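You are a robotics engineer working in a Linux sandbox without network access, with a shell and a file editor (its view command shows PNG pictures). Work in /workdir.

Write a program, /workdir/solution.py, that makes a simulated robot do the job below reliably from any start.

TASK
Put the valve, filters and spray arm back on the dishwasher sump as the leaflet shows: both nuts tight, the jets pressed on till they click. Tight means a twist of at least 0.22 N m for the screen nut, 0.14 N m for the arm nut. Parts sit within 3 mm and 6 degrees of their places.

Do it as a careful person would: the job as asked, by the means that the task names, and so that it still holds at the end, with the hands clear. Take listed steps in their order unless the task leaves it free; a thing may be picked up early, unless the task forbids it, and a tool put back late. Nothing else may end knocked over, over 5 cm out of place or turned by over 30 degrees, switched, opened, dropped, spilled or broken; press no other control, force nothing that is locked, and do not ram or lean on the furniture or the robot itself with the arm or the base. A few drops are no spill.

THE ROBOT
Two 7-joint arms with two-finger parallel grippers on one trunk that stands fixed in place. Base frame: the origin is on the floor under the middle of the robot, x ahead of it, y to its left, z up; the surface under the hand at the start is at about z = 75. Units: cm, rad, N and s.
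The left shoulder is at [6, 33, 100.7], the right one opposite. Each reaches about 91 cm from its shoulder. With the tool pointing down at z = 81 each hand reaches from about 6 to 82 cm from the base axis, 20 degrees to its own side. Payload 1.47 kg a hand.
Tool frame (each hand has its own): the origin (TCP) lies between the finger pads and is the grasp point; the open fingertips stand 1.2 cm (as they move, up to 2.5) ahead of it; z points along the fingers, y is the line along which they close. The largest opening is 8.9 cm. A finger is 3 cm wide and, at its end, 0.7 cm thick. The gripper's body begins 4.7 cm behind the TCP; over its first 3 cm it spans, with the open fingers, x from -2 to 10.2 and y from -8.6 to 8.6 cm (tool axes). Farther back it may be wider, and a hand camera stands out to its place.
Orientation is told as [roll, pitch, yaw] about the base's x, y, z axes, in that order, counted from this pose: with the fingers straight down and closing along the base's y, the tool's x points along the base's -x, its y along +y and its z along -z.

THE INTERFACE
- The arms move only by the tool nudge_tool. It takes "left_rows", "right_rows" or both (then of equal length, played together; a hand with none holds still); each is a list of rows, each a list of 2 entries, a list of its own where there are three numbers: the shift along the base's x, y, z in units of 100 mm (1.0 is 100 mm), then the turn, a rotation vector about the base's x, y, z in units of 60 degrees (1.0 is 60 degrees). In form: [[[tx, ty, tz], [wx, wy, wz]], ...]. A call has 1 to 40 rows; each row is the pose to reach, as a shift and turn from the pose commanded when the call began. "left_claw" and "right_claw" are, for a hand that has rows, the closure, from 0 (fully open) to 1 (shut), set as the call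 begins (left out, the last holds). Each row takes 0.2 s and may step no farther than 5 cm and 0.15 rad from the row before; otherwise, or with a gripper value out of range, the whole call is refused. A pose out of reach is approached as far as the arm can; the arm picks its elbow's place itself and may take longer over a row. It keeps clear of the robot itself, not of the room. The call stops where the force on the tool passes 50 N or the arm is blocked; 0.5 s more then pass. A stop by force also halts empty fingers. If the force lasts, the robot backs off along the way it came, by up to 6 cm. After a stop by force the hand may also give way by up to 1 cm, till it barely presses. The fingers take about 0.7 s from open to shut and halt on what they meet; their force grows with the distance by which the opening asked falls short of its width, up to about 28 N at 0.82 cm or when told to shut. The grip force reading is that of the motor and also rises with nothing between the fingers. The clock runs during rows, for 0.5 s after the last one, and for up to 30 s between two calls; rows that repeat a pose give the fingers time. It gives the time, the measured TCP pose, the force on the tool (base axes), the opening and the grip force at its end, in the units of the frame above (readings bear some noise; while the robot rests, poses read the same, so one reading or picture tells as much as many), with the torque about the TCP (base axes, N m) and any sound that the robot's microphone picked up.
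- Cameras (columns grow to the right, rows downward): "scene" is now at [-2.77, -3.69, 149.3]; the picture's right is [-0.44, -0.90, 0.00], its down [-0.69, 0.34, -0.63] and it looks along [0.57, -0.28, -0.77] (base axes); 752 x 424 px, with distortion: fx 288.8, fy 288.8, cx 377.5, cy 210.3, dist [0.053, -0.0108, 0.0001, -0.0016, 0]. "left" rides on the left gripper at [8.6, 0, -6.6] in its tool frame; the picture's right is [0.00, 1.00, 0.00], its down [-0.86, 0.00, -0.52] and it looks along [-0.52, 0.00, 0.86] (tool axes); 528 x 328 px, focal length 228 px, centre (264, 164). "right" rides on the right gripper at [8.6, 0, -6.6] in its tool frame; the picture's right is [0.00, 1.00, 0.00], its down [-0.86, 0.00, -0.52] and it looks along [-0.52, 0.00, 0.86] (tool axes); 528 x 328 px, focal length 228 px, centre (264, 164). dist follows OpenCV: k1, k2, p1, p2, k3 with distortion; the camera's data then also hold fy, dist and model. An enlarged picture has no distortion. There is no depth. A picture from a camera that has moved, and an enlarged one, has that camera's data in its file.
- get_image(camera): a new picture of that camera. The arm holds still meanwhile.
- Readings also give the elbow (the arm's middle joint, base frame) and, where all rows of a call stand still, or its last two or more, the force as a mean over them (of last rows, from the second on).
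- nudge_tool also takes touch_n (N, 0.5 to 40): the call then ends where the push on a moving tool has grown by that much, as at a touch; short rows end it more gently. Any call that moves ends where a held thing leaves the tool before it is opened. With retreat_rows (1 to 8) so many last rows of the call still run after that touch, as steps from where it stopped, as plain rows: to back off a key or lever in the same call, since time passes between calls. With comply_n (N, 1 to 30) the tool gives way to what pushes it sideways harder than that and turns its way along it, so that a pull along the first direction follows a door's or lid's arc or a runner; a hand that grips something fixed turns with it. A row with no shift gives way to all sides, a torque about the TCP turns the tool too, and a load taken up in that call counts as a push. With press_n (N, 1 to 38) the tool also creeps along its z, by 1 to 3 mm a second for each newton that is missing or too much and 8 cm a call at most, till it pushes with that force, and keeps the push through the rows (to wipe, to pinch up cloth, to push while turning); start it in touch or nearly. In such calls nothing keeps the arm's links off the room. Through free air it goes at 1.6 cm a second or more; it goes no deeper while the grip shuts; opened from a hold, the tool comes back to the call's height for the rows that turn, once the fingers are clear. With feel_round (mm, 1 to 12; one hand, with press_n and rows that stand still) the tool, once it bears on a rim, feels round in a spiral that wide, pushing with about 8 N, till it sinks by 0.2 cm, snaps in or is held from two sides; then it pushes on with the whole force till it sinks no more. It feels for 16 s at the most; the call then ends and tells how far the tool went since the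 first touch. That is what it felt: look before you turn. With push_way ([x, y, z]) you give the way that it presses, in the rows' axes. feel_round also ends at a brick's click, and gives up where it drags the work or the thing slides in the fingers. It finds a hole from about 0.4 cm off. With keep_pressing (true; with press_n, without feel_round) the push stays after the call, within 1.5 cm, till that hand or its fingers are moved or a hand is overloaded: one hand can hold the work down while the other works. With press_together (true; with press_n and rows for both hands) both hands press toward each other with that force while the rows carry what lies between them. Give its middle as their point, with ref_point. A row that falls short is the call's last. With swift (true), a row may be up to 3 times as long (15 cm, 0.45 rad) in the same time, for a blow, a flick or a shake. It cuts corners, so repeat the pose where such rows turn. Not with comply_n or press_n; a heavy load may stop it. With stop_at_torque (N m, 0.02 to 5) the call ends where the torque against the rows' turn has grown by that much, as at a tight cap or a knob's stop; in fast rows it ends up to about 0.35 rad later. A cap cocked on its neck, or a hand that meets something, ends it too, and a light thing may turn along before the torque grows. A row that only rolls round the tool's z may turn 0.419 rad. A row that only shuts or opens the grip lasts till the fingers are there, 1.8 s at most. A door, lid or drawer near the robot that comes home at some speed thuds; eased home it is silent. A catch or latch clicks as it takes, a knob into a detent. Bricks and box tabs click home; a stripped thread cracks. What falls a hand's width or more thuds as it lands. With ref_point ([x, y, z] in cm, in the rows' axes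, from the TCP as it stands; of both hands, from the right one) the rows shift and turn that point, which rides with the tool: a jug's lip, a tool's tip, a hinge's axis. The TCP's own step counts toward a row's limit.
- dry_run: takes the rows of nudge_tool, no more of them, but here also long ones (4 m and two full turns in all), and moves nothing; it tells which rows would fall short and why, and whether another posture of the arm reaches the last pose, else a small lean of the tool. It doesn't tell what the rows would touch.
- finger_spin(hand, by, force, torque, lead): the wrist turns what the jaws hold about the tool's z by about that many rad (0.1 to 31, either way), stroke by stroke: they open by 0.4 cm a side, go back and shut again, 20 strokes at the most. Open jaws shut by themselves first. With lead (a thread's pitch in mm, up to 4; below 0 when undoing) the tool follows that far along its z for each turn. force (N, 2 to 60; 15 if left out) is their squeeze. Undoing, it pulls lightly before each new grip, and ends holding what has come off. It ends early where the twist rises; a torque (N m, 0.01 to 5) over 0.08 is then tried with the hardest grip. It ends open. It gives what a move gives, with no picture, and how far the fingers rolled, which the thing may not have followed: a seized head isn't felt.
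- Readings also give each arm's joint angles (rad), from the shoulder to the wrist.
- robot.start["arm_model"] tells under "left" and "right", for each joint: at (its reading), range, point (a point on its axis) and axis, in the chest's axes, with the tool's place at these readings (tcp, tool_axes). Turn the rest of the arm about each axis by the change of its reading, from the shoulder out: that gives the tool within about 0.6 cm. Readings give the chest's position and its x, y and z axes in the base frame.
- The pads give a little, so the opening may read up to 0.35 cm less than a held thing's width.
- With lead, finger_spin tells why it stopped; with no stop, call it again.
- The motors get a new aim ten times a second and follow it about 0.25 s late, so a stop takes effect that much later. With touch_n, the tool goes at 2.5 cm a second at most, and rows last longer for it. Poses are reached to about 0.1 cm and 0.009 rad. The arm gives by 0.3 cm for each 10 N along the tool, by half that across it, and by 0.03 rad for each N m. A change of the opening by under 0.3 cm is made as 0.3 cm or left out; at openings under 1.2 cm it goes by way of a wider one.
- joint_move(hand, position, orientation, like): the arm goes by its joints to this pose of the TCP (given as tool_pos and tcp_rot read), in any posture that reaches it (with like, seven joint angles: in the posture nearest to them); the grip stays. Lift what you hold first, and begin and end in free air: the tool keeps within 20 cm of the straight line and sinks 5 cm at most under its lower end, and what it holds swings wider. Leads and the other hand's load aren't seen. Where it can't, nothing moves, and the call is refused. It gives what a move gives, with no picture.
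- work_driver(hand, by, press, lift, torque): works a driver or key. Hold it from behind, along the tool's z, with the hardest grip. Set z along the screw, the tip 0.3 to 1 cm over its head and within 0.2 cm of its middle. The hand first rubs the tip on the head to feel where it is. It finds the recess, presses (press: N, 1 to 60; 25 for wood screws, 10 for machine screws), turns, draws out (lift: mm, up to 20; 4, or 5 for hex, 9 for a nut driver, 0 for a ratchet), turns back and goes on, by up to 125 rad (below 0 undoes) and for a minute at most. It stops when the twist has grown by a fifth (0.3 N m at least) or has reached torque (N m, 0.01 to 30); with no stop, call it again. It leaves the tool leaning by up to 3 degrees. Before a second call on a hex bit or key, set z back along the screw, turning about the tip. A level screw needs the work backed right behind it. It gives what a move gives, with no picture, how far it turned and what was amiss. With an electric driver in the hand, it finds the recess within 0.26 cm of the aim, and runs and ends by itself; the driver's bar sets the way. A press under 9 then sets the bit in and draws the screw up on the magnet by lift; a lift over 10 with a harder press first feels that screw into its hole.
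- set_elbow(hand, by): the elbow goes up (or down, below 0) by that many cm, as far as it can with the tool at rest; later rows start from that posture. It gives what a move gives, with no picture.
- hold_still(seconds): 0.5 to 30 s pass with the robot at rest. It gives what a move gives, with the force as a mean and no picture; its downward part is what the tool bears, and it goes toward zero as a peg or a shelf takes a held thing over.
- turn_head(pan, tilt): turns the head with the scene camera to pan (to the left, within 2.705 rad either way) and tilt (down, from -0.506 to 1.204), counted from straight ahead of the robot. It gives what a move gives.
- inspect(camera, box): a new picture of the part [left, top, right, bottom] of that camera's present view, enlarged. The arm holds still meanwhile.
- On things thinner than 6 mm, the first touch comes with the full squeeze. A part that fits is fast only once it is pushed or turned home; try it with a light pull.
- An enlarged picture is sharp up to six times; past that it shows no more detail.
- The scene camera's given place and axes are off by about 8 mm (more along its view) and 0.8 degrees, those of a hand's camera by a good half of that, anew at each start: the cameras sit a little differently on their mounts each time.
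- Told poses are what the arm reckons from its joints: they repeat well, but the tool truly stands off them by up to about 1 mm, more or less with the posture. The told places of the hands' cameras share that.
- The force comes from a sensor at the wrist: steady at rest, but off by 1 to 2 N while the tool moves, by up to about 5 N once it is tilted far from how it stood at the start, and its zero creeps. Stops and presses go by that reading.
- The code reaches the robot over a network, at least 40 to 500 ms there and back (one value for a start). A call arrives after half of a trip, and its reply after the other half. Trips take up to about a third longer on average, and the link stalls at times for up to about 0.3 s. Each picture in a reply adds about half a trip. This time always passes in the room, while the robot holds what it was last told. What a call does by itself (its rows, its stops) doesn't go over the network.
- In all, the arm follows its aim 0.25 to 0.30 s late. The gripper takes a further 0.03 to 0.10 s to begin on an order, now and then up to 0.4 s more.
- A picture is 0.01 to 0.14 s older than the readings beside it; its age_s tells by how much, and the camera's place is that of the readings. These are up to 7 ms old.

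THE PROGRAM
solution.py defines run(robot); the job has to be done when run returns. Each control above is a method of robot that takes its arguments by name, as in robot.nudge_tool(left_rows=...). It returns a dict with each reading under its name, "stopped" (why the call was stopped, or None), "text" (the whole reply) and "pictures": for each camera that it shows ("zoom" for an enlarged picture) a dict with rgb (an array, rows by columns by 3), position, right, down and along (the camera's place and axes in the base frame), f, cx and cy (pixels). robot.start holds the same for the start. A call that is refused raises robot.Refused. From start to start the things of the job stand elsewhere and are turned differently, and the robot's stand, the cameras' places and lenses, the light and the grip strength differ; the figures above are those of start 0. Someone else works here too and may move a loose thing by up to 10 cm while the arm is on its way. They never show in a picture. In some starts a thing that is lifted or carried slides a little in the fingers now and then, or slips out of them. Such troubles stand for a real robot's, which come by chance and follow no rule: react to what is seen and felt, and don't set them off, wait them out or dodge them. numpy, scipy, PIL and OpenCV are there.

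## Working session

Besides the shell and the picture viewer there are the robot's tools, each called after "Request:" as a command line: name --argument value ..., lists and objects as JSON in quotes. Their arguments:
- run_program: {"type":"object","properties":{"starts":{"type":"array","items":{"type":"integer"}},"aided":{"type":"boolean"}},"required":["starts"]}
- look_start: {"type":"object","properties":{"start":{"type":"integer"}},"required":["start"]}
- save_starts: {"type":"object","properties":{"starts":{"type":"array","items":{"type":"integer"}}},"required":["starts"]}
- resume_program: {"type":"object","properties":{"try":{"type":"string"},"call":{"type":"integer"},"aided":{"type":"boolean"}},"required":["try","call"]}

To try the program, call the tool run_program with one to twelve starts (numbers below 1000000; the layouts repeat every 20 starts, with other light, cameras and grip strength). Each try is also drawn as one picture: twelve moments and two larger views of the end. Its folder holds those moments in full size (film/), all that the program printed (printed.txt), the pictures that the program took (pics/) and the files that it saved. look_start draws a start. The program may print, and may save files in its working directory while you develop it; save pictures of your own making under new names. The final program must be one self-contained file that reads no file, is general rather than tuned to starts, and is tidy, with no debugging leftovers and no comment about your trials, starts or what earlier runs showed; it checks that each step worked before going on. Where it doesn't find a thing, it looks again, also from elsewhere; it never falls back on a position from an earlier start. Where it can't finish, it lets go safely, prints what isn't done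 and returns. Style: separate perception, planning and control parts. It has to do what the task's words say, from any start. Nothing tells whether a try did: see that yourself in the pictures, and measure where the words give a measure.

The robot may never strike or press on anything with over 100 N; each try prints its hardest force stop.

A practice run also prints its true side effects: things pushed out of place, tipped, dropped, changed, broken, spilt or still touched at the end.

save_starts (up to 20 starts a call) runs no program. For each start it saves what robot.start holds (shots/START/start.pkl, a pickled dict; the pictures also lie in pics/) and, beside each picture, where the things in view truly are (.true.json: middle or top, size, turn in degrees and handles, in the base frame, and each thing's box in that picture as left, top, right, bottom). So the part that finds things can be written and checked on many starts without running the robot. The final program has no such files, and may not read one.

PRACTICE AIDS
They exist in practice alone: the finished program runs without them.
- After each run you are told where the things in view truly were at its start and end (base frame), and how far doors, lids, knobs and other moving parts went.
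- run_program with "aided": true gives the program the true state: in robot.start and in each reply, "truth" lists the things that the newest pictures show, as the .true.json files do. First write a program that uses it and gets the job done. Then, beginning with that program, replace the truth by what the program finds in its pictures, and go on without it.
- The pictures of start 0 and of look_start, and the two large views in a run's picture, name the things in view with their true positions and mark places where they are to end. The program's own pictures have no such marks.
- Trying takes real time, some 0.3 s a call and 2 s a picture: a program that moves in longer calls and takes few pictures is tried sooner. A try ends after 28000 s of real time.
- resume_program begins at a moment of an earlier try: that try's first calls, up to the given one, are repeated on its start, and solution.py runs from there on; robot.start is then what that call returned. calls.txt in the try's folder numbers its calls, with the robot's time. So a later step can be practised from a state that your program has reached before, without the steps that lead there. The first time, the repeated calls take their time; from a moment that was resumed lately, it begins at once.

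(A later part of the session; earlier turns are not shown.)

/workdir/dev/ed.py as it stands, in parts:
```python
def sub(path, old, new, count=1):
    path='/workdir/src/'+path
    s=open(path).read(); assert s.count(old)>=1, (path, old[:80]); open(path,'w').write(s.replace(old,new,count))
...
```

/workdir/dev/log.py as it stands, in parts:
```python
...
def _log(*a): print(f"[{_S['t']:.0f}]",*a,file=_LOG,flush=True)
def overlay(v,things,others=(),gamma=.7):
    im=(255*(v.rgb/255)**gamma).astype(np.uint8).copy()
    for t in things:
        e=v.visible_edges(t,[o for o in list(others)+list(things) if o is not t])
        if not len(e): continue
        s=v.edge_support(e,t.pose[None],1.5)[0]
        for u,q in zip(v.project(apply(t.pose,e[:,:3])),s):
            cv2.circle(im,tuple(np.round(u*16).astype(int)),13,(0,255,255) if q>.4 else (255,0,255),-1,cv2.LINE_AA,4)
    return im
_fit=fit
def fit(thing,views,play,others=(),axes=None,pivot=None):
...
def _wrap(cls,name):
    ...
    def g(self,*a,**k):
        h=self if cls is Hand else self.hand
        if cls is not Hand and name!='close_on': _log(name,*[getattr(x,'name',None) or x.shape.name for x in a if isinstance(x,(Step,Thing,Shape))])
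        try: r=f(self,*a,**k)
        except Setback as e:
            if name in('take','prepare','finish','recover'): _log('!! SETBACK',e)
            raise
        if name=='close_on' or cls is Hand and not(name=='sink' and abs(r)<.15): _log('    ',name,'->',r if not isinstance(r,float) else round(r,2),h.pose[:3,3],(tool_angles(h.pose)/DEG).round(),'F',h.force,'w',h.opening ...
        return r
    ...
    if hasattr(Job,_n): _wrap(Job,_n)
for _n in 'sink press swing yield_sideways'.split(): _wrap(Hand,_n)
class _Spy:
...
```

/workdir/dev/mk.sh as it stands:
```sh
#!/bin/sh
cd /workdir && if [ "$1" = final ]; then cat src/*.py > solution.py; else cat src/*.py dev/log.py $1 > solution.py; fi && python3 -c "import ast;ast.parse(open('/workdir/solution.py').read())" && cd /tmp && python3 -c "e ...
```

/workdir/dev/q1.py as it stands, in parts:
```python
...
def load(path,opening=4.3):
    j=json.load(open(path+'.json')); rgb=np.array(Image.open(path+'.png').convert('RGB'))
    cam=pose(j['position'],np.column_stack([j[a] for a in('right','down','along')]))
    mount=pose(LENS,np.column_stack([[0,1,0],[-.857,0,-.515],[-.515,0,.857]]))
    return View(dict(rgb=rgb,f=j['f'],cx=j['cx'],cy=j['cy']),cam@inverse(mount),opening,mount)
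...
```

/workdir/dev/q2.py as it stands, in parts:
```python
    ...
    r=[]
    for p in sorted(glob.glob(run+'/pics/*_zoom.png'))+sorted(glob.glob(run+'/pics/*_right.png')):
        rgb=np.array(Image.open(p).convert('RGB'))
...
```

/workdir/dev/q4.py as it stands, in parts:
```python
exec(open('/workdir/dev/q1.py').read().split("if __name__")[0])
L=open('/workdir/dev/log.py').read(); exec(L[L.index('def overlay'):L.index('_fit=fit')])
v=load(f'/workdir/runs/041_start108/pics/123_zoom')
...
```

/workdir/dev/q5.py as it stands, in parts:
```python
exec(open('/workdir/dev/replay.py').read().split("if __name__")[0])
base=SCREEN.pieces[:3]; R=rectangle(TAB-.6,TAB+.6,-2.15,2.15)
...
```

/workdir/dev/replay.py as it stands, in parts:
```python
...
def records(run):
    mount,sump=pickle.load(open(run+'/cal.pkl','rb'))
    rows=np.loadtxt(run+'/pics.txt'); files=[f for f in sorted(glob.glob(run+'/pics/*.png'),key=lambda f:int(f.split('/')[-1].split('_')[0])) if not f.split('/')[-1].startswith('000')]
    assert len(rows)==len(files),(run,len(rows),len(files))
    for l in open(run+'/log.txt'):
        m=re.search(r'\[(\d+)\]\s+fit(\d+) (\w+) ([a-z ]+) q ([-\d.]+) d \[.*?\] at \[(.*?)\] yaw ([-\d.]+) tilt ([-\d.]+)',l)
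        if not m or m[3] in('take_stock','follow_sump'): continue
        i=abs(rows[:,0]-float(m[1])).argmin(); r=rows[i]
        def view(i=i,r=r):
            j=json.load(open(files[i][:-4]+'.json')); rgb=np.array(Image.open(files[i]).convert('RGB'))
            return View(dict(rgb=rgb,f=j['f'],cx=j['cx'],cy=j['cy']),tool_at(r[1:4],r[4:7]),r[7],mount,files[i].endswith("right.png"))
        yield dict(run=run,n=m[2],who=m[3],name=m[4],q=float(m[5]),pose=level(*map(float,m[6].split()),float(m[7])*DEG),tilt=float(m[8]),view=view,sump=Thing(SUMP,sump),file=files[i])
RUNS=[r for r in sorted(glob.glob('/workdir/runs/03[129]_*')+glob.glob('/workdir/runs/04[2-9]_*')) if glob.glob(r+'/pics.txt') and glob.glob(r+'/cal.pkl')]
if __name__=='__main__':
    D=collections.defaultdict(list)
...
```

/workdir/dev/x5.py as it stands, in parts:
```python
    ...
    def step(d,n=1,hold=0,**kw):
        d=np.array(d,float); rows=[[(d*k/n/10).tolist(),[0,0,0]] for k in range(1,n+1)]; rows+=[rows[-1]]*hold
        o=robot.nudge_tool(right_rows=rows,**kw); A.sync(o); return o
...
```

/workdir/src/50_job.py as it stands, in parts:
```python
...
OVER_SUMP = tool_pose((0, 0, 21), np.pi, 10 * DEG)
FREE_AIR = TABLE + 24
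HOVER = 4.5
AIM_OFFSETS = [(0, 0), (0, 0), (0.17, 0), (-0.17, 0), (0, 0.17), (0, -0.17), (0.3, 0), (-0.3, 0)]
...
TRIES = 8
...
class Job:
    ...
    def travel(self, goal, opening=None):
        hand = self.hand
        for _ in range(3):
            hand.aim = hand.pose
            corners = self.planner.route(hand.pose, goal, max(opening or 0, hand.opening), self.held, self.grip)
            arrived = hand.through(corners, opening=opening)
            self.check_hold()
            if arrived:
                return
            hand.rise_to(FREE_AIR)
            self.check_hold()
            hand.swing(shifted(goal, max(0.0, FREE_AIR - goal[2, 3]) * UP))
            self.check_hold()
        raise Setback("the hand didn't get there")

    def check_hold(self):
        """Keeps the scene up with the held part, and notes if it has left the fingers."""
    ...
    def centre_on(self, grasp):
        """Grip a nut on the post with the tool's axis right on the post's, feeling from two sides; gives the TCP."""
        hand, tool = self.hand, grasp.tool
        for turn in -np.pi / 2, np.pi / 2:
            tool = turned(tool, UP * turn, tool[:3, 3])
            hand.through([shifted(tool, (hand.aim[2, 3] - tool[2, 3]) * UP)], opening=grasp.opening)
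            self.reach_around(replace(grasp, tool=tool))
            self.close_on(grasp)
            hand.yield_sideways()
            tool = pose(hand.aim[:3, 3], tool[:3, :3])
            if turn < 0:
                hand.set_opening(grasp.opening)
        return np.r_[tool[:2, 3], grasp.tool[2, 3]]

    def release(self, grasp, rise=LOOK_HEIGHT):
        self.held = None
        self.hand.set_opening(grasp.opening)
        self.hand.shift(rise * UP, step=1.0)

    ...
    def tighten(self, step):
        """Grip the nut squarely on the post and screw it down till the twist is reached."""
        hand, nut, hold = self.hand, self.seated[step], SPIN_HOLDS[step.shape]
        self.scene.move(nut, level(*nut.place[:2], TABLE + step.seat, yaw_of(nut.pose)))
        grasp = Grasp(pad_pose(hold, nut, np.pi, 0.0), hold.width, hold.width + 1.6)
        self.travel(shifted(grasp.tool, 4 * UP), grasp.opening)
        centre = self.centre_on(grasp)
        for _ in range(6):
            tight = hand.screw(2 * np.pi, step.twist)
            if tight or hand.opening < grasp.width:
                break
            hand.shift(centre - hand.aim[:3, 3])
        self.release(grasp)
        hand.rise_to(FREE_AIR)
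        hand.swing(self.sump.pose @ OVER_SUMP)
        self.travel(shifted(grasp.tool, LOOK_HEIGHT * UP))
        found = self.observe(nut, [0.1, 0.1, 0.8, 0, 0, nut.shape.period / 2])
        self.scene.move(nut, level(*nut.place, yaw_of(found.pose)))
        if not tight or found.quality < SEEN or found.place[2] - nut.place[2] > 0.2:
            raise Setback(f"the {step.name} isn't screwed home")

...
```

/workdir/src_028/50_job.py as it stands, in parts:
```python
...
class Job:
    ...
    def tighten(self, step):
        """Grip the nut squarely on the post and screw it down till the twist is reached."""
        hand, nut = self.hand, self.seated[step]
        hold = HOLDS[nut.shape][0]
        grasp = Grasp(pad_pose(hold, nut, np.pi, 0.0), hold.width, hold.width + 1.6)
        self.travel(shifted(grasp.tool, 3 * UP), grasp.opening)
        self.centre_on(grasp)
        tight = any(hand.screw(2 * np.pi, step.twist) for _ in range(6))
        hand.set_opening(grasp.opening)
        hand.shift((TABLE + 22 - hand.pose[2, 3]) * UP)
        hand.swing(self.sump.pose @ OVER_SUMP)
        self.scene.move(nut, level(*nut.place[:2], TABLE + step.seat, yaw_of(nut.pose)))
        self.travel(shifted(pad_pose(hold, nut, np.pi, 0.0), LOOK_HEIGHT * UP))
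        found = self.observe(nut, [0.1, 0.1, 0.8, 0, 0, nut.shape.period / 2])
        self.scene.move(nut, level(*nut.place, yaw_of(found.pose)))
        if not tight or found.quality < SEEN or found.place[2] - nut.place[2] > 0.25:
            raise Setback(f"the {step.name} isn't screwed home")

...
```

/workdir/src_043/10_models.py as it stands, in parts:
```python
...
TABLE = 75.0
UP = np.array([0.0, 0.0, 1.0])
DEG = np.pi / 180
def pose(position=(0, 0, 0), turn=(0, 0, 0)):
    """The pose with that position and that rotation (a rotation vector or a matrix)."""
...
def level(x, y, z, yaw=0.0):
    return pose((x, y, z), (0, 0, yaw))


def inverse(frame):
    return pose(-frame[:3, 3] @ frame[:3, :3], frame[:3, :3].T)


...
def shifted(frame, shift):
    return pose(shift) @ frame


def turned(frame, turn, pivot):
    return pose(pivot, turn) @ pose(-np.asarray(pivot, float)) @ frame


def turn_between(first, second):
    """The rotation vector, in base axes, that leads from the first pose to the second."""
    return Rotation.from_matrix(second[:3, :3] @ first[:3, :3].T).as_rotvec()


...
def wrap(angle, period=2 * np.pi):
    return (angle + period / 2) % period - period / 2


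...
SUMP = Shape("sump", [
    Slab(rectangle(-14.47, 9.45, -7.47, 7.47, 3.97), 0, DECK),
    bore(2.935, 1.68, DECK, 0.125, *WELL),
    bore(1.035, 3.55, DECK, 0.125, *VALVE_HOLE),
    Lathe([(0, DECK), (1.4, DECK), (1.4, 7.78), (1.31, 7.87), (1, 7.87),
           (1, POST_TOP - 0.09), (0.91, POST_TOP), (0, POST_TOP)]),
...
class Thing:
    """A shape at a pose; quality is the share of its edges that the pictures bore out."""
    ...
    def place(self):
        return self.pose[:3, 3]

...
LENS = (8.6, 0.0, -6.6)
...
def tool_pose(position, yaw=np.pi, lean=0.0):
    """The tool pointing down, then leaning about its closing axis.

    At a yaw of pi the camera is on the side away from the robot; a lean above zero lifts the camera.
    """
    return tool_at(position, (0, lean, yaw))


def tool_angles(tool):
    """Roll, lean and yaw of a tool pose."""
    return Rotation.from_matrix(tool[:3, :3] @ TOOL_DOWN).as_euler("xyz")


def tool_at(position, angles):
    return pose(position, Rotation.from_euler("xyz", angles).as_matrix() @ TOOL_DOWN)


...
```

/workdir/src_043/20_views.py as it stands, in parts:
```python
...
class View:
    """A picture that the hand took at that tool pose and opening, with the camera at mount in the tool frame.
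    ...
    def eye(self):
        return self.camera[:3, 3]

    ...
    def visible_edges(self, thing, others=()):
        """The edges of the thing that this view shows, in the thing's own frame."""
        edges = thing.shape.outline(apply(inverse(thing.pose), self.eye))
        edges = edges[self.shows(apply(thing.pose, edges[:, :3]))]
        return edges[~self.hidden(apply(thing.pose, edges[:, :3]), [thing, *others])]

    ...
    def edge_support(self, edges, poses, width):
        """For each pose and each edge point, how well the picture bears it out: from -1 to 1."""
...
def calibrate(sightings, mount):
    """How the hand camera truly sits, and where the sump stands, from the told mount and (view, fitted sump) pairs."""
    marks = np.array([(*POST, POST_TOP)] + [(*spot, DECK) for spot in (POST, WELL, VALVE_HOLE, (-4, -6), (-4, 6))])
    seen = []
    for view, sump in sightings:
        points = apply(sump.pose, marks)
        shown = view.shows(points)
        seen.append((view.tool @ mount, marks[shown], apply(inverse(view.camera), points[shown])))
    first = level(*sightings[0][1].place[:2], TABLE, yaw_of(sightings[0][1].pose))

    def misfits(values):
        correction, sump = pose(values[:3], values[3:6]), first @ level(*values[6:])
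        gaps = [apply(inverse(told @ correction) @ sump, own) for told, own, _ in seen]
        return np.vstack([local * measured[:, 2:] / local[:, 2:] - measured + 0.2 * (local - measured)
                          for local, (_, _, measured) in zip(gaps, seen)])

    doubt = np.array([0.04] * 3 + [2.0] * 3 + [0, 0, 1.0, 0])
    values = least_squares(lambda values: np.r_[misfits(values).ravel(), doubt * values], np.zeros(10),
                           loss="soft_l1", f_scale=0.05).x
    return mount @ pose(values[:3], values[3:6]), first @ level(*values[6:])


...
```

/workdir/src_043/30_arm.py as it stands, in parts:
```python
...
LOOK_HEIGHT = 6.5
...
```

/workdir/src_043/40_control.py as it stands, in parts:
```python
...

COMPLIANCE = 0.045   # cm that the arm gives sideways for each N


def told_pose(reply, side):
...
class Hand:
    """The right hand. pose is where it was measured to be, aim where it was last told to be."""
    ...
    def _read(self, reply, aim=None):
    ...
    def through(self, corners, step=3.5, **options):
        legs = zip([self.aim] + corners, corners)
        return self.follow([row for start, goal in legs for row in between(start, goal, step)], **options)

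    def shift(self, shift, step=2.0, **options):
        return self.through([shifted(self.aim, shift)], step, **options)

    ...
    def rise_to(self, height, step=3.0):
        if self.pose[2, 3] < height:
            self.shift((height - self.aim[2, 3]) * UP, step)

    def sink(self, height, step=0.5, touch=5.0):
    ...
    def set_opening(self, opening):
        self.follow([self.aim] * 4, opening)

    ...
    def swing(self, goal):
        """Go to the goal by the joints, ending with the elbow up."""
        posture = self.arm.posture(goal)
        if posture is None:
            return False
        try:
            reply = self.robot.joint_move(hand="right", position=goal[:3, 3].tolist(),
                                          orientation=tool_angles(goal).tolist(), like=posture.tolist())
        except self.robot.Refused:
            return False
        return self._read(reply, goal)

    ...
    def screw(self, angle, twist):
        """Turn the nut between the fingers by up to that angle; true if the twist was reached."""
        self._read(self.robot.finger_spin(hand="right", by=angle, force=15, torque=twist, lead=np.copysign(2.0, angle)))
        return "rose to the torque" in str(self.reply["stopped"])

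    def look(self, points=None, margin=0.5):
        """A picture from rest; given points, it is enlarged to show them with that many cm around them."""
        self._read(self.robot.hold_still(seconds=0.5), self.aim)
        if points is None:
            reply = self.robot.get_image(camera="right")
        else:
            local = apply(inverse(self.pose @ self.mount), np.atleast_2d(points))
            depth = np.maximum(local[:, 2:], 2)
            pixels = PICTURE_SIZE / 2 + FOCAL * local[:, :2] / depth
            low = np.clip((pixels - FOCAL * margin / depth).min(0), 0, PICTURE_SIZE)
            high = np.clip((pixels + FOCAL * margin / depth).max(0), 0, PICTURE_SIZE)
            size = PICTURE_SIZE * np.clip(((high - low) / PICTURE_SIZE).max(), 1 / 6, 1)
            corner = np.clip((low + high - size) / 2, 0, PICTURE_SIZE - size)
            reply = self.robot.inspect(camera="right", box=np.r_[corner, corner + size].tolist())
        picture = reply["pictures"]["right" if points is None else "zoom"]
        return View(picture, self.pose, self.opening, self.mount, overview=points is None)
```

```bash
cd /workdir; for f in runs/029*/log.txt runs/03[129]*/log.txt runs/04[25]*/log.txt; do grep calibrated $f | tail -1 | sed "s/.*calibrated//; s/ *\[ *[0-9.]* *-[0-9.]* *\([0-9. ]*\)\]$/ z \1/" | tr -s ' '; done | paste - - | cut -c1-150
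cat > dev/q6.py <<'EOF'
exec(open('/workdir/dev/replay.py').read().split("if __name__")[0])
L=open('/workdir/dev/log.py').read(); exec(L[L.index('def overlay'):L.index('_fit=fit')])
def calviews(run):
    mount,sump=pickle.load(open(run+'/cal.pkl','rb'))
    rows=np.loadtxt(run+'/pics.txt'); files=[f for f in sorted(glob.glob(run+'/pics/*.png'),key=lambda f:int(f.split('/')[-1].split('_')[0])) if not f.split('/')[-1].startswith('000')]
    idx=[i for i,f in enumerate(files) if f.endswith('zoom.png')][:5]; vs=[]
    for i in idx:
        j=json.load(open(files[i][:-4]+'.json')); r=rows[i]
        vs.append(View(dict(rgb=np.array(Image.open(files[i]).convert('RGB')),f=j['f'],cx=j['cx'],cy=j['cy']),tool_at(r[1:4],r[4:7]),r[7],mount,False))
    return vs,mount,Thing(SUMP,sump)
if __name__=='__main__':
  for run in '045_start116','045_start115':
    vs,mount,sump=calviews('/workdir/runs/'+run); ims=[]
    for v in vs:
        f=fit(sump,[v],[.4,.4,.6,.02,.02,.02]); print(run,round(v.focal),'q %.2f'%f.quality,f.place,turn_between(sump.pose,f.pose)/DEG,'as calibrated q %.2f'%v.edge_support(v.visible_edges(sump),sump.pose[None],1.5).mean()); ims.append(overlay(v,[f]))
    if run.endswith('116'): cv2.imwrite('/workdir/pics/m.png',np.vstack([np.hstack(ims[:2]),np.hstack(ims[2:4]),np.hstack([ims[4],0*ims[4]])])[...,::-1])
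EOF
python3 dev/q6.py
```

```text
 [ 0.06 -0.05 0.48] [-0.11 -0.29 0.51] z 75.02	 [-0.47 -0.23 0.49] [ 0.27 -0.39 0.59] z 75. 
 [-0.28 0.38 0.07] [ 0.4 -0.07 0.15] z 75.04	 [-0.28 0.75 -0.12] [ 0.03 0.07 -0.44] z 75.04
 [ 0.03 -0.22 0.25] [ 0.41 -0.48 0.35] z 75.07	 [ 0.36 0.03 -0.24] [-0.12 -0.35 -0.11] z 75.05
 [-0.02 0.2 0.24] [-0.25 0.4 0.14] z 75.02	 [-0.1 -0.09 0.58] [ 0.07 -0.11 -0.26] z 74.99
 [ 0.82 0.18 -0.16] [-0.17 -0.06 0.02] z 75.03	 [-0.02 0.2 -0.28] [-0.25 0.1 -0.2 ] z 75.04
 [ 0.3 -0.45 0.06] [-0.2 -0.22 0.09] z 75.02	 [-0.02 -0.28 0. ] [ 0. -0.04 -0.08] z 74.97
 [-0.3 -0.09 0.34] [0.16 0.23 0.12] z 75.02	 [ 0.28 -0.06 0.4 ] [ 0.35 -0.09 -0.19] z 75.02
 [ 0.32 0.37 -0.71] [ 0.02 -0.13 0.62] z 75.3 	
045_start116 422 q 0.74 [ 69.47 -25.05  75.31] [ 0.1  -0.23 -0.06] as calibrated q 0.72
045_start116 553 q 0.68 [ 69.42 -25.01  75.31] [0.43 0.05 0.05] as calibrated q 0.65
045_start116 468 q 0.72 [ 69.46 -25.03  75.37] [ 0.09 -0.17  0.1 ] as calibrated q 0.71
045_start116 558 q 0.68 [ 69.39 -25.02  75.27] [ 0.12  0.21 -0.05] as calibrated q 0.66
045_start116 333 q 0.70 [ 69.47 -25.04  75.33] [ 0.11 -0.11  0.02] as calibrated q 0.70
045_start115 424 q 0.66 [ 64.56 -34.99  75.06] [-0.12 -0.2  -0.02] as calibrated q 0.65
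045_start115 553 q 0.69 [ 64.54 -34.98  75.  ] [ 0.18 -0.08 -0.03] as calibrated q 0.66
045_start115 473 q 0.69 [ 64.55 -34.99  75.07] [-0.12 -0.12  0.06] as calibrated q 0.68
045_start115 555 q 0.69 [ 64.52 -34.98  75.01] [-0.09 -0.02 -0.12] as calibrated q 0.67
045_start115 336 q 0.70 [ 64.57 -35.    75.02] [-0.16 -0.16  0.13] as calibrated q 0.69
```

View /workdir/pics/m.png

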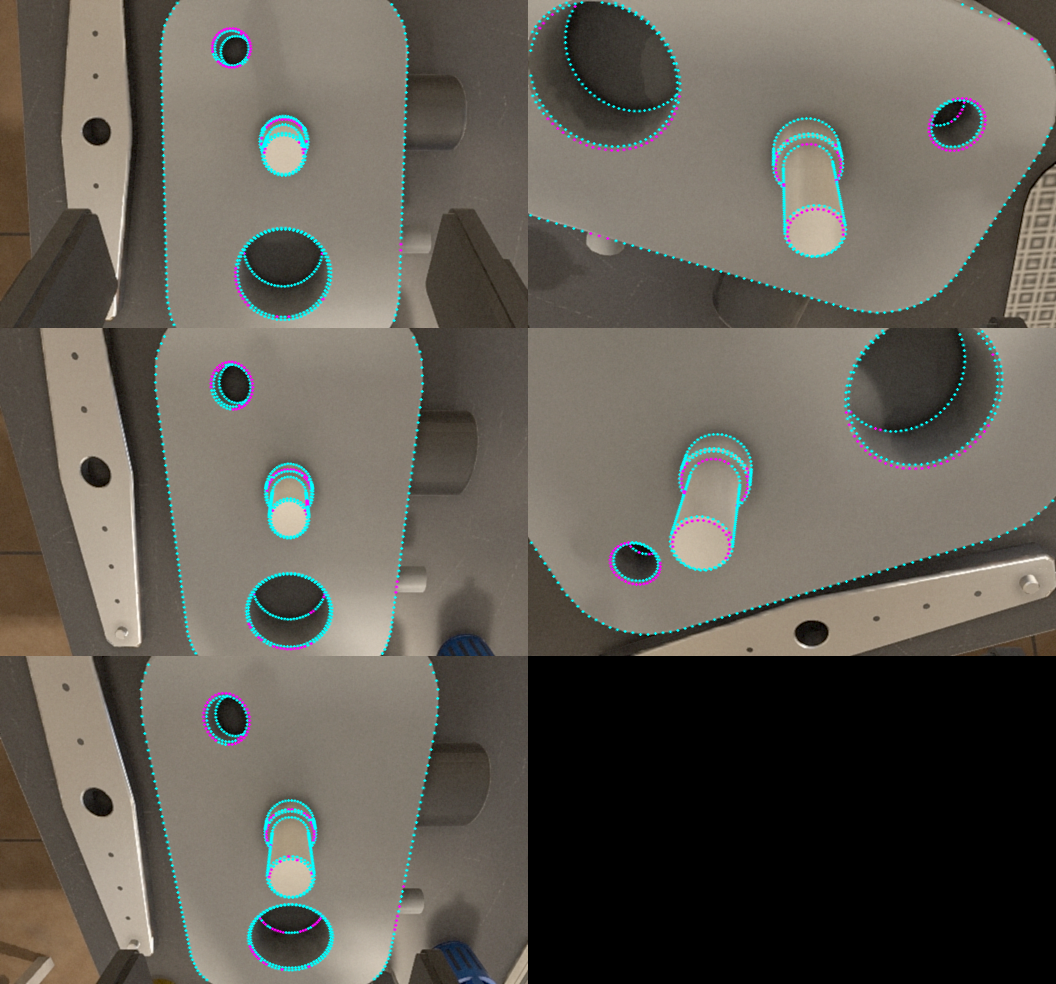

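```bash
cd /workdir; cat > solution.py <<'EOF'
def show(r):
    print(r['right_tool_pos'], r['right_tcp_rot'], r['right_ft_force'], r['right_wrist_torque'], r['right_opening'], [l for l in r['text'].split('\n') if not l.startswith(('left','right','chest','head'))])
def run(robot):
    show(robot.start)
    show(robot.finger_spin(hand='right', by=6.283185307179586, force=15, torque=0.3, lead=2.0))
EOF
python3 - <<'EOF'
exec(open('/workdir/dev/ed.py').read())
sub('20_views.py', '''    """How the hand camera truly sits, and where the sump stands, from the told mount and (view, fitted sump) pairs."""
''', '''    """How the hand camera truly sits, and where the sump stands, from the told mount and (view, fitted sump) pairs.

    The sump's height is taken as known: views from above can hardly tell it from the camera's.
    """
''')
sub('20_views.py', '''    def misfits(values):
        correction, sump = pose(values[:3], values[3:6]), first @ level(*values[6:])
''', '''    def unpack(values):
        return pose(values[:3], values[3:6]), first @ level(values[6], values[7], 0, values[8])

    def misfits(values):
        correction, sump = unpack(values)
''')
sub('20_views.py', '''    doubt = np.array([0.04] * 3 + [2.0] * 3 + [0, 0, 1.0, 0])
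    values = least_squares(lambda values: np.r_[misfits(values).ravel(), doubt * values], np.zeros(10),
                           loss="soft_l1", f_scale=0.05).x
    return mount @ pose(values[:3], values[3:6]), first @ level(*values[6:])
''', '''    doubt = np.repeat([0.04, 2.0, 0], 3)
    correction, sump = unpack(least_squares(lambda values: np.r_[misfits(values).ravel(), doubt * values], np.zeros(9),
                                            loss="soft_l1", f_scale=0.05).x)
    return mount @ correction, sump
''')
EOF
cat > dev/q7.py <<'EOF'
exec(open('/workdir/dev/q6.py').read().split("if __name__")[0])
nominal=pose(LENS,np.column_stack([[0,1,0],[-.857,0,-.515],[-.515,0,.857]]))
for run in RUNS:
    vs,mount,sump=calviews(run); s=[(v,fit(sump,[v],[.2,.2,.2,.01,.01,.01])) for v in vs]
    m,p=calibrate(s,nominal); d=inverse(mount)@m
    for v in vs: v.camera=v.tool@m
    print(run[-12:],'sump',sump.place,'->',p[:3,3],'mount change',d[:3,3],turn_between(np.eye(4),d)/DEG,'q',np.array([v.edge_support(v.visible_edges(Thing(SUMP,p)),p[None],1.5).mean() for v in vs]))
EOF
python3 dev/q7.py
```

```text
Traceback (most recent call last):
  File "/workdir/dev/q7.py", line 1, in <module>
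    exec(open('/workdir/dev/q6.py').read().split("if __name__")[0])
    ~~~~^^^^^^^^^^^^^^^^^^^^^^^^^^^^^^^^^^^^^^^^^^^^^^^^^^^^^^^^^^^
  File "<string>", line 1
    exec(open('/workdir/dev/replay.py').read().split("
                                                     ^
SyntaxError: unterminated string literal (detected at line 1)
```

Request:
resume_program --try "044_start115" --call 133

```text
start 115: the program ran to its end; ended at 366 s after 1 calls; force stops 0; side effects: wu collar is still touched; picture: runs/046_start115/film.png
truly, at the start (base frame, cm): check valve middle [30.0, -43.9, 76.3], turned -52.0 degrees; filter screen middle [87.0, -35.8, 75.9], turned 105.0 degrees; fine filter middle [40.6, -49.0, 77.8], turned 172.0 degrees; coarse filter middle [36.2, -40.8, 78.0], turned 106.0 degrees; thrust ring middle [31.1, -29.5, 75.4], turned -92.0 degrees; spray arm middle [59.8, -21.0, 76.1], turned 179.0 degrees; thrust ring middle [26.7, -37.1, 75.4], turned -124.0 degrees; screen nut middle [33.8, -60.5, 75.9], turned 142.0 degrees; arm nut middle [36.9, -29.4, 76.0], turned 99.0 degrees; spray jet middle [35.0, -24.3, 75.7], turned 178.0 degrees; spray jet middle [45.5, -40.6, 75.7], turned -37.0 degrees; dishwasher sump middle [62.0, -37.2, 81.4], turned -180.0 degrees; dishwasher leaflet middle [69.5, -62.5, 88.3], turned 177.0 degrees
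truly, at the end (base frame, cm): filter screen middle [62.0, -35.0, 82.1], turned 180.0 degrees; fine filter middle [40.6, -49.0, 77.8], turned 172.0 degrees; coarse filter middle [36.2, -40.8, 78.0], turned 106.0 degrees; spray arm middle [59.8, -21.0, 76.1], turned 179.0 degrees; screen nut middle [64.5, -35.0, 82.7], turned -56.0 degrees; arm nut middle [36.9, -29.4, 76.0], turned 99.0 degrees; spray jet middle [35.0, -24.3, 75.7], turned 178.0 degrees; spray jet middle [45.5, -40.6, 75.7], turned -37.0 degrees; dishwasher sump middle [62.0, -37.2, 81.4], turned 180.0 degrees; dishwasher leaflet middle [69.5, -62.5, 88.3], turned 177.0 degrees
[64.54, -35.01, 84.62] [-0.005, 0.005, -3.14] [0.0, 0.0, -0.1] [0.0, 0.01, -0.01] 7.16 ['time_s: 327.2']
[64.49, -34.99, 84.63] [0.005, 0.001, -0.644] [0.3, -0.1, 0.3] [0.03, 0.04, -0.01] 4.92 ['time_s: 366.1', 'fingers rolled: 3.386', 'strokes: 7', 'stopped: the arm has no room for the strokes']
```

```bash
cd /workdir; cat > solution.py <<'EOF'
def show(r):
    print(r['right_tool_pos'], r['right_tcp_rot'], r['right_joint angles'], r['right_ft_force'], r['right_opening'], [l[:200] for l in r['text'].split('\n') if not l.startswith(('left','right','chest','head'))])
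def run(robot):
    show(robot.start)
    show(robot.nudge_tool(right_rows=[[[0,0,0],[0,0,0]]]*4, right_claw=1-6.55/8.88))
    show(robot.nudge_tool(right_rows=[[[0,0,.65*k/7],[0,0,0]] for k in range(1,8)]))
    show(robot.nudge_tool(right_rows=[[[0,0,.79*k/3],[0,0,0]] for k in range(1,4)]))
EOF
sed -i '1s/.*/exec(open("\/workdir\/dev\/q6.py").read().rsplit("if __name__",1)[0])/' dev/q7.py; python3 dev/q7.py; python3 -c "
import pickle,glob
s=pickle.load(open(glob.glob('/workdir/shots/*/start.pkl')[0],'rb')); print(s['arm_model']['right']['range'])"
```

```text
/031_start37 sump [ 69.5  -24.98  75.02] -> [ 69.5  -24.98  75.  ] mount change [ 0.   -0.01  0.01] [-0.01 -0.01  0.01] q [0.72 0.68 0.71 0.67 0.68]
/032_start21 sump [ 69.52 -25.04  75.  ] -> [ 69.52 -25.04  75.  ] mount change [-0.    0.01  0.  ] [ 0.02 -0.    0.  ] q [0.71 0.66 0.7  0.63 0.68]
/032_start22 sump [ 69.4  -29.98  75.04] -> [ 69.41 -29.98  75.  ] mount change [-0.   -0.01  0.03] [0.01 0.   0.  ] q [0.73 0.69 0.72 0.66 0.71]
/032_start23 sump [ 64.54 -29.93  75.04] -> [ 64.54 -29.93  75.  ] mount change [ 0.   -0.02  0.02] [-0.   -0.01  0.  ] q [0.71 0.67 0.71 0.67 0.68]
/032_start24 sump [ 69.53 -25.01  75.07] -> [ 69.54 -25.01  75.  ] mount change [ 0.01 -0.02  0.05] [ 0.01 -0.01 -0.01] q [0.71 0.65 0.69 0.64 0.7 ]
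/032_start25 sump [ 64.45 -29.94  75.05] -> [ 64.46 -29.94  75.  ] mount change [ 0.01 -0.03  0.04] [-0.01 -0.03 -0.  ] q [0.71 0.66 0.71 0.66 0.72]
/032_start26 sump [ 69.49 -24.95  75.02] -> [ 69.49 -24.96  75.  ] mount change [-0.01 -0.02  0.01] [-0.02  0.02 -0.  ] q [0.71 0.65 0.7  0.64 0.68]
/032_start27 sump [ 64.52 -29.97  74.99] -> [ 64.52 -29.97  75.  ] mount change [ 0.01  0.   -0.01] [ 0.   -0.01  0.  ] q [0.72 0.68 0.71 0.67 0.7 ]
/032_start29 sump [ 69.5  -24.95  75.03] -> [ 69.5  -24.95  75.  ] mount change [ 0.   -0.02  0.02] [-0.01  0.   -0.  ] q [0.72 0.67 0.71 0.67 0.69]
/032_start35 sump [ 64.54 -35.08  75.04] -> [ 64.54 -35.08  75.  ] mount change [ 0.   -0.03  0.03] [-0.03 -0.   -0.  ] q [0.65 0.67 0.68 0.67 0.66]
/032_start36 sump [ 69.54 -25.    75.02] -> [ 69.54 -25.    75.  ] mount change [ 0.   -0.02  0.01] [-0.01 -0.   -0.  ] q [0.72 0.67 0.73 0.66 0.7 ]
/039_start46 sump [ 69.54 -25.04  74.97] -> [ 69.53 -25.04  75.  ] mount change [ 0.    0.02 -0.03] [-0.   -0.01  0.01] q [0.7  0.63 0.69 0.61 0.68]
042_start108 sump [ 64.5  -29.98  75.02] -> [ 64.5  -29.98  75.  ] mount change [-0.01 -0.    0.01] [ 0.01  0.02 -0.01] q [0.73 0.65 0.71 0.68 0.68]
045_start115 sump [ 64.53 -34.98  75.02] -> [ 64.53 -34.98  75.  ] mount change [ 0.   -0.    0.01] [ 0.01  0.   -0.03] q [0.65 0.66 0.68 0.67 0.69]
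045_start116 sump [ 69.43 -25.05  75.3 ] -> [ 69.43 -25.05  75.  ] mount change [-0.01 -0.15  0.24] [-0.01  0.02 -0.  ] q [0.6  0.64 0.7  0.65 0.7 ]
[[-3.05433, 3.05433], [-2.02458, 2.05949], [-3.05433, 3.05433], [-0.05236, 3.15905], [-3.05433, 3.05433], [-1.65806, 3.10669], [-3.05433, 3.05433]]
```

Request:
resume_program --try "044_start115" --call 134

```text
start 115: the program ran to its end; ended at 370 s after 3 calls; force stops 0; side effects: none; picture: runs/047_start115/film.png
truly, at the start (base frame, cm): check valve middle [30.0, -43.9, 76.3], turned -52.0 degrees; filter screen middle [87.0, -35.8, 75.9], turned 105.0 degrees; fine filter middle [40.6, -49.0, 77.8], turned 172.0 degrees; coarse filter middle [36.2, -40.8, 78.0], turned 106.0 degrees; thrust ring middle [31.1, -29.5, 75.4], turned -92.0 degrees; spray arm middle [59.8, -21.0, 76.1], turned 179.0 degrees; thrust ring middle [26.7, -37.1, 75.4], turned -124.0 degrees; screen nut middle [33.8, -60.5, 75.9], turned 142.0 degrees; arm nut middle [36.9, -29.4, 76.0], turned 99.0 degrees; spray jet middle [35.0, -24.3, 75.7], turned 178.0 degrees; spray jet middle [45.5, -40.6, 75.7], turned -37.0 degrees; dishwasher sump middle [62.0, -37.2, 81.4], turned -180.0 degrees; dishwasher leaflet middle [69.5, -62.5, 88.3], turned 177.0 degrees
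truly, at the end (base frame, cm): filter screen middle [62.0, -35.0, 82.1], turned 180.0 degrees; fine filter middle [40.6, -49.0, 77.8], turned 172.0 degrees; coarse filter middle [36.2, -40.8, 78.0], turned 106.0 degrees; spray arm middle [59.8, -21.0, 76.1], turned 179.0 degrees; screen nut middle [64.5, -35.0, 82.7], turned -56.0 degrees; arm nut middle [36.9, -29.4, 76.0], turned 99.0 degrees; spray jet middle [45.5, -40.6, 75.7], turned -37.0 degrees; dishwasher sump middle [62.0, -37.2, 81.4], turned 180.0 degrees; dishwasher leaflet middle [69.5, -62.5, 88.3], turned 177.0 degrees
[64.49, -34.99, 84.63] [0.005, 0.002, -0.644] [0.908, 1.349, -1.59, 1.611, 1.353, 1.583, 3.081] [0.3, -0.1, 0.3] 4.92 ['time_s: 366.1', 'fingers rolled: 3.386', 'strokes: 7', 'stopped: the arm has no room for the strokes']
[64.49, -34.99, 84.63] [0.005, 0.002, -0.644] [0.908, 1.349, -1.59, 1.611, 1.353, 1.583, 3.081] [0.2, -0.1, 0.5] 6.53 ['time_s: 367.7']
[64.49, -34.95, 87.43] [0.005, 0.0, -0.641] [0.853, 1.585, -1.878, 1.581, 1.588, 1.876, 3.061] [0.2, -0.2, 0.2] 6.53 ['time_s: 369.1']
[64.43, -34.81, 89.88] [0.005, 0.002, -0.632] [0.85, 1.518, -1.878, 1.55, 1.527, 1.881, 3.058] [0.2, 0.0, 0.1] 6.53 ['time_s: 370.2']
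```

```bash
cd /workdir; cat > solution.py <<'EOF'
import numpy as np
def show(n,r):
    print(n,r['time_s'],r['right_tool_pos'], r['right_tcp_rot'], r['right_joint angles'], r['right_elbow'], r['right_opening'], [l[:120] for l in r['text'].split('\n') if not l.startswith(('left','right','chest','head','time_s'))])
def run(robot):
    show('start',robot.start)
    for i in range(4):
        r=robot.finger_spin(hand='right', by=6.283185307179586, force=15, torque=0.3, lead=2.0); show('spin',r)
        show('elbow',r2:=robot.set_elbow(hand='right',by=30))
        if 'rose to' in str(r['stopped']): break
        d=(np.array(robot.start['right_tool_pos'])-r2['right_tool_pos'])/10
        robot.nudge_tool(right_rows=[[d.tolist(),[0,0,0]]])
EOF
```

```text
(no output)
```

Request:
resume_program --try "044_start115" --call 131

```text
start 115: the program ran to its end; ended at 430 s after 11 calls; force stops 0; side effects: none; picture: runs/048_start115/film.png
truly, at the start (base frame, cm): check valve middle [30.0, -43.9, 76.3], turned -52.0 degrees; filter screen middle [87.0, -35.8, 75.9], turned 105.0 degrees; fine filter middle [40.6, -49.0, 77.8], turned 172.0 degrees; coarse filter middle [36.2, -40.8, 78.0], turned 106.0 degrees; thrust ring middle [31.1, -29.5, 75.4], turned -92.0 degrees; spray arm middle [59.8, -21.0, 76.1], turned 179.0 degrees; thrust ring middle [26.7, -37.1, 75.4], turned -124.0 degrees; screen nut middle [33.8, -60.5, 75.9], turned 142.0 degrees; arm nut middle [36.9, -29.4, 76.0], turned 99.0 degrees; spray jet middle [35.0, -24.3, 75.7], turned 178.0 degrees; spray jet middle [45.5, -40.6, 75.7], turned -37.0 degrees; dishwasher sump middle [62.0, -37.2, 81.4], turned -180.0 degrees; dishwasher leaflet middle [69.5, -62.5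, 88.3], turned 177.0 degrees
truly, at the end (base frame, cm): filter screen middle [62.0, -35.0, 82.1], turned 180.0 degrees; fine filter middle [40.6, -49.0, 77.8], turned 172.0 degrees; coarse filter middle [36.2, -40.8, 78.0], turned 106.0 degrees; thrust ring middle [31.1, -29.5, 75.4], turned -92.0 degrees; spray arm middle [59.8, -21.0, 76.1], turned 179.0 degrees; thrust ring middle [26.7, -37.1, 75.4], turned -124.0 degrees; screen nut middle [64.5, -35.0, 82.4], turned 126.0 degrees; arm nut middle [36.9, -29.4, 76.0], turned 99.0 degrees; spray jet middle [35.0, -24.3, 75.7], turned 178.0 degrees; spray jet middle [45.5, -40.6, 75.7], turned -37.0 degrees; dishwasher sump middle [62.0, -37.2, 81.4], turned 180.0 degrees; dishwasher leaflet middle [69.5, -62.5, 88.3], turned 177.0 degrees
start 298.1 [64.53, -34.98, 84.63] [-0.001, 0.002, 3.138] [-0.564, 0.609, 0.644, 1.689, -0.422, 0.984, 0.234] [24.81, -41.12, 122.31] 4.85 []
spin 326.4 [64.47, -34.96, 84.42] [-0.007, 0.005, 3.135] [-0.339, 0.538, 0.36, 1.71, -0.218, 0.929, 0.112] [24.78, -37.69, 123.33] 7.16 ['fingers rolled: 6.283', 'strokes: 4']
elbow 327.3 [64.46, -34.96, 84.41] [-0.007, 0.005, 3.135] [-0.339, 0.538, 0.36, 1.71, -0.218, 0.929, 0.112] [24.78, -37.69, 123.33] 7.16 []
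spin 376.2 [64.53, -35.01, 84.53] [-0.003, -0.007, 0.012] [0.871, 1.014, -1.278, 1.644, 1.012, 1.276, 2.522] [26.4, -16.61, 114.9] 7.16 ['fingers rolled: 6.283', 'strokes: 7']
elbow 377.8 [64.53, -35.0, 84.51] [-0.003, -0.005, 0.014] [0.255, 0.536, -0.34, 1.707, 0.209, 0.93, 2.962] [24.99, -29.9, 123.42] 7.16 []
spin 406.6 [64.47, -34.97, 84.51] [0.0, 0.001, 0.018] [0.347, 0.56, -0.457, 1.696, 0.293, 0.955, 2.904] [25.22, -28.5, 123.0] 7.16 ['fingers rolled: 6.283', 'strokes: 3']
elbow 407.7 [64.46, -35.13, 84.49] [-0.002, 0.001, 0.016] [0.176, 0.525, -0.251, 1.703, 0.154, 0.932, 2.991] [24.99, -30.89, 123.5] 7.16 []
spin 429.1 [64.58, -35.0, 84.62] [0.004, 0.003, 3.007] [-0.222, 0.522, 0.223, 1.703, -0.143, 0.929, 0.194] [24.81, -36.11, 123.6] 7.16 ['fingers rolled: 0.017', 'strokes: 2', 'stopped: the twist at the wrist rose to the torque asked for']
elbow 430.0 [64.58, -35.0, 84.62] [0.004, 0.003, 3.007] [-0.222, 0.522, 0.223, 1.703, -0.143, 0.929, 0.194] [24.81, -36.11, 123.6] 7.16 []
```

```bash
cd /workdir; grep -h "fit.* tighten" runs/029*/log.txt runs/03[129]*/log.txt runs/042*/log.txt | sed 's/.*tighten \(.* nut\) q.* d \[\(.*\)\] at.*/\1 \2/' | awk '{print $1,$NF}' | sort -k1,1 -k2,2n | awk '{a[$1]=a[$1]" "$2} END{for(k in a) print k,a[k]}'
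python3 - <<'EOF'
exec(open('/workdir/dev/ed.py').read())
sub('40_control.py', '''COMPLIANCE = 0.045   # cm that the arm gives sideways for each N
''', '''COMPLIANCE = 0.045   # cm that the arm gives sideways for each N
FREE_AIR = TABLE + 24
''')
sub('50_job.py', "FREE_AIR = TABLE + 24\n", "")
sub('40_control.py', '''        if self.pose[2, 3] < height:
            self.shift((height - self.aim[2, 3]) * UP, step)
''', '''        """Go straight up to that height; true if the tool is then there or higher."""
        for _ in range(3):
            if self.pose[2, 3] > height - 0.5 or self.shift((height - self.aim[2, 3]) * UP, step):
                return True
            self.raise_elbow()
        return False

    def raise_elbow(self):
        self._read(self.robot.set_elbow(hand="right", by=30), self.aim)
''')
sub('40_control.py', '''        """Go to the goal by the joints, ending with the elbow up."""
        posture = self.arm.posture(goal)
        if posture is None:
            return False
''', '''        """Go to the goal by the joints, ending with the elbow up. Such a move strays, so it starts in free air only."""
        posture = self.arm.posture(goal)
        if posture is None or not self.rise_to(FREE_AIR):
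            return False
''')
sub('40_control.py', '''    def look(self, points=None''', '''    def unwind(self, goal, opening):
        """After screwing: open, roll to the goal the way round that frees the wrist, and bring the elbow up again."""
        self.set_opening(opening)
        roll = self.joints[6] + wrap(tool_angles(goal)[2] - tool_angles(self.aim)[2] - self.joints[6])
        self.through([turned(goal, -share * roll * UP, goal[:3, 3]) for share in (2 / 3, 1 / 3, 0)])
        self.raise_elbow()

    def look(self, points=None''')
sub('50_job.py', '''            hand.rise_to(FREE_AIR)
            self.check_hold()
            hand.swing(shifted(goal''', '''            hand.swing(shifted(goal''')
sub('50_job.py', '''with the tool's axis right on the post's, feeling from two sides; gives the TCP."""''', '''with the tool's axis right on the post's, feeling from two sides; gives that pose."""''')
sub('50_job.py', "        return np.r_[tool[:2, 3], grasp.tool[2, 3]]\n", "        return pose((*tool[:2, 3], grasp.tool[2, 3]), grasp.tool[:3, :3])\n")
sub('50_job.py', '''        centre = self.centre_on(grasp)
        for _ in range(6):
            tight = hand.screw(2 * np.pi, step.twist)
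            if tight or hand.opening < grasp.width:
                break
            hand.shift(centre - hand.aim[:3, 3])
        self.release(grasp)
        hand.rise_to(FREE_AIR)
        hand.swing(self.sump.pose @ OVER_SUMP)
        self.travel(shifted(grasp.tool, LOOK_HEIGHT * UP))
''', '''        centred = self.centre_on(grasp)
        for _ in range(TRIES):
            tight = hand.screw(2 * np.pi, step.twist)
            hand.unwind(centred, grasp.opening)
            if tight:
                break
        hand.rise_to(centred[2, 3] + LOOK_HEIGHT, step=1.0)
''')
sub('50_job.py', "found.place[2] - nut.place[2] > 0.2:", "found.place[2] - nut.place[2] > 0.25:")
EOF
sed -i "s/for _n in 'sink press swing yield_sideways'.split()/for _n in 'sink press swing yield_sideways unwind'.split()/; s/'F',h.force,'w',h.opening)\$/'F',h.force,'w',h.opening,*([h.joints] if name=='unwind' else []))/" dev/log.py; awk 'length>120' src/*.py; dev/mk.sh
```

```text
screen  -0.08 -0.04 -0.03 -0.03 -0.02 -0.02 -0.02 -0.01 0. 0. 0.01 0.01 0.02 0.02 0.03 0.03 0.03 0.03 0.03 0.04 0.05
arm  -0.15 -0.09 -0.09 -0.07 -0.07 -0.06 -0.06 -0.06 -0.06 -0.05 -0.04 -0.04 -0.04 -0.03 -0.03 -0.03 -0.03 -0.02 -0.01 -0.01 -0.01
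ok
```

```bash
cd /workdir; cat src/*.py > solution.py; cat >> solution.py <<'EOF'

def run(robot):
    h = Hand.__new__(Hand); h.robot = robot; h._read(robot.start); h.shut = True
    def show(n): print(n, h.reply['time_s'], h.pose[:3,3].round(2), (tool_angles(h.pose)/DEG).round(), h.joints.round(2), h.force, h.opening, h.reply.get('stopped'))
    centred = tool_pose((64.53, -34.98, 84.63))
    show('start')
    for _ in range(5):
        h.unwind(centred, 6.55); show('unwound')
        tight = h.screw(2*np.pi, 0.3); show('spun')
        if tight: break
    h.unwind(centred, 6.55); show('unwound')
    print(h.rise_to(91.1, step=1.0)); show('up')
EOF
```

```text
(no output)
```

Request:
resume_program --try "044_start115" --call 134

```text
start 115: the program ran to its end; ended at 430 s after 12 calls; force stops 0; side effects: none; picture: runs/049_start115/film.png
truly, at the start (base frame, cm): check valve middle [30.0, -43.9, 76.3], turned -52.0 degrees; filter screen middle [87.0, -35.8, 75.9], turned 105.0 degrees; fine filter middle [40.6, -49.0, 77.8], turned 172.0 degrees; coarse filter middle [36.2, -40.8, 78.0], turned 106.0 degrees; thrust ring middle [31.1, -29.5, 75.4], turned -92.0 degrees; spray arm middle [59.8, -21.0, 76.1], turned 179.0 degrees; thrust ring middle [26.7, -37.1, 75.4], turned -124.0 degrees; screen nut middle [33.8, -60.5, 75.9], turned 142.0 degrees; arm nut middle [36.9, -29.4, 76.0], turned 99.0 degrees; spray jet middle [35.0, -24.3, 75.7], turned 178.0 degrees; spray jet middle [45.5, -40.6, 75.7], turned -37.0 degrees; dishwasher sump middle [62.0, -37.2, 81.4], turned -180.0 degrees; dishwasher leaflet middle [69.5, -62.5, 88.3], turned 177.0 degrees
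truly, at the end (base frame, cm): filter screen middle [62.0, -35.0, 82.1], turned 180.0 degrees; fine filter middle [40.6, -49.0, 77.8], turned 172.0 degrees; coarse filter middle [36.2, -40.8, 78.0], turned 106.0 degrees; thrust ring middle [31.1, -29.5, 75.4], turned -92.0 degrees; spray arm middle [59.8, -21.0, 76.1], turned 179.0 degrees; thrust ring middle [26.7, -37.1, 75.4], turned -124.0 degrees; screen nut middle [64.5, -35.0, 82.4], turned 125.0 degrees; arm nut middle [36.9, -29.4, 76.0], turned 99.0 degrees; spray jet middle [35.0, -24.3, 75.7], turned 178.0 degrees; spray jet middle [45.5, -40.6, 75.7], turned -37.0 degrees; dishwasher sump middle [62.0, -37.2, 81.4], turned 180.0 degrees; dishwasher leaflet middle [69.5, -62.5, 88.3], turned 177.0 degrees
start 366.1 [ 64.49 -34.99  84.63] [  0.   0. -37.] [ 0.91  1.35 -1.59  1.61  1.35  1.58  3.08] [ 0.3 -0.1  0.3] 4.92 the arm has no room for the strokes
unwound 376.3 [ 64.57 -34.92  84.67] [  0.   0. 180.] [ 0.13  0.52 -0.19  1.7   0.12  0.93 -0.11] [0.2 0.  0.2] 6.53 None
spun 395.8 [ 64.57 -35.04  84.43] [ 0.  0. -0.] [ 0.51  0.62 -0.66  1.68  0.45  0.99  2.83] [ 0.3 -0.3  0.3] 7.36 None
unwound 404.6 [ 64.56 -35.01  84.65] [  -0.   -0. -180.] [ 0.04  0.52 -0.09  1.7   0.06  0.93 -0.08] [ 0.2 -0.3  0.2] 6.57 None
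spun 421.2 [ 64.53 -35.    84.59] [ 0. -0. 50.] [ 0.36  0.56 -0.48  1.7   0.31  0.95  2.03] [ 0.1 -0.2  0.1] 7.36 the twist at the wrist rose to the torque asked for
unwound 428.0 [ 64.53 -34.94  84.64] [   0.    0. -180.] [ 0.03  0.51 -0.07  1.7   0.04  0.92 -0.06] [ 0.3 -0.2  0.1] 6.57 None
True
up 430.0 [ 64.5  -34.98  91.14] [   0.    0. -180.] [ 0.03  0.43 -0.08  1.63  0.03  1.08 -0.06] [ 0.2 -0.5  0.1] 6.57 None
```

```bash
cd /workdir; dev/mk.sh
```

```text
ok
```

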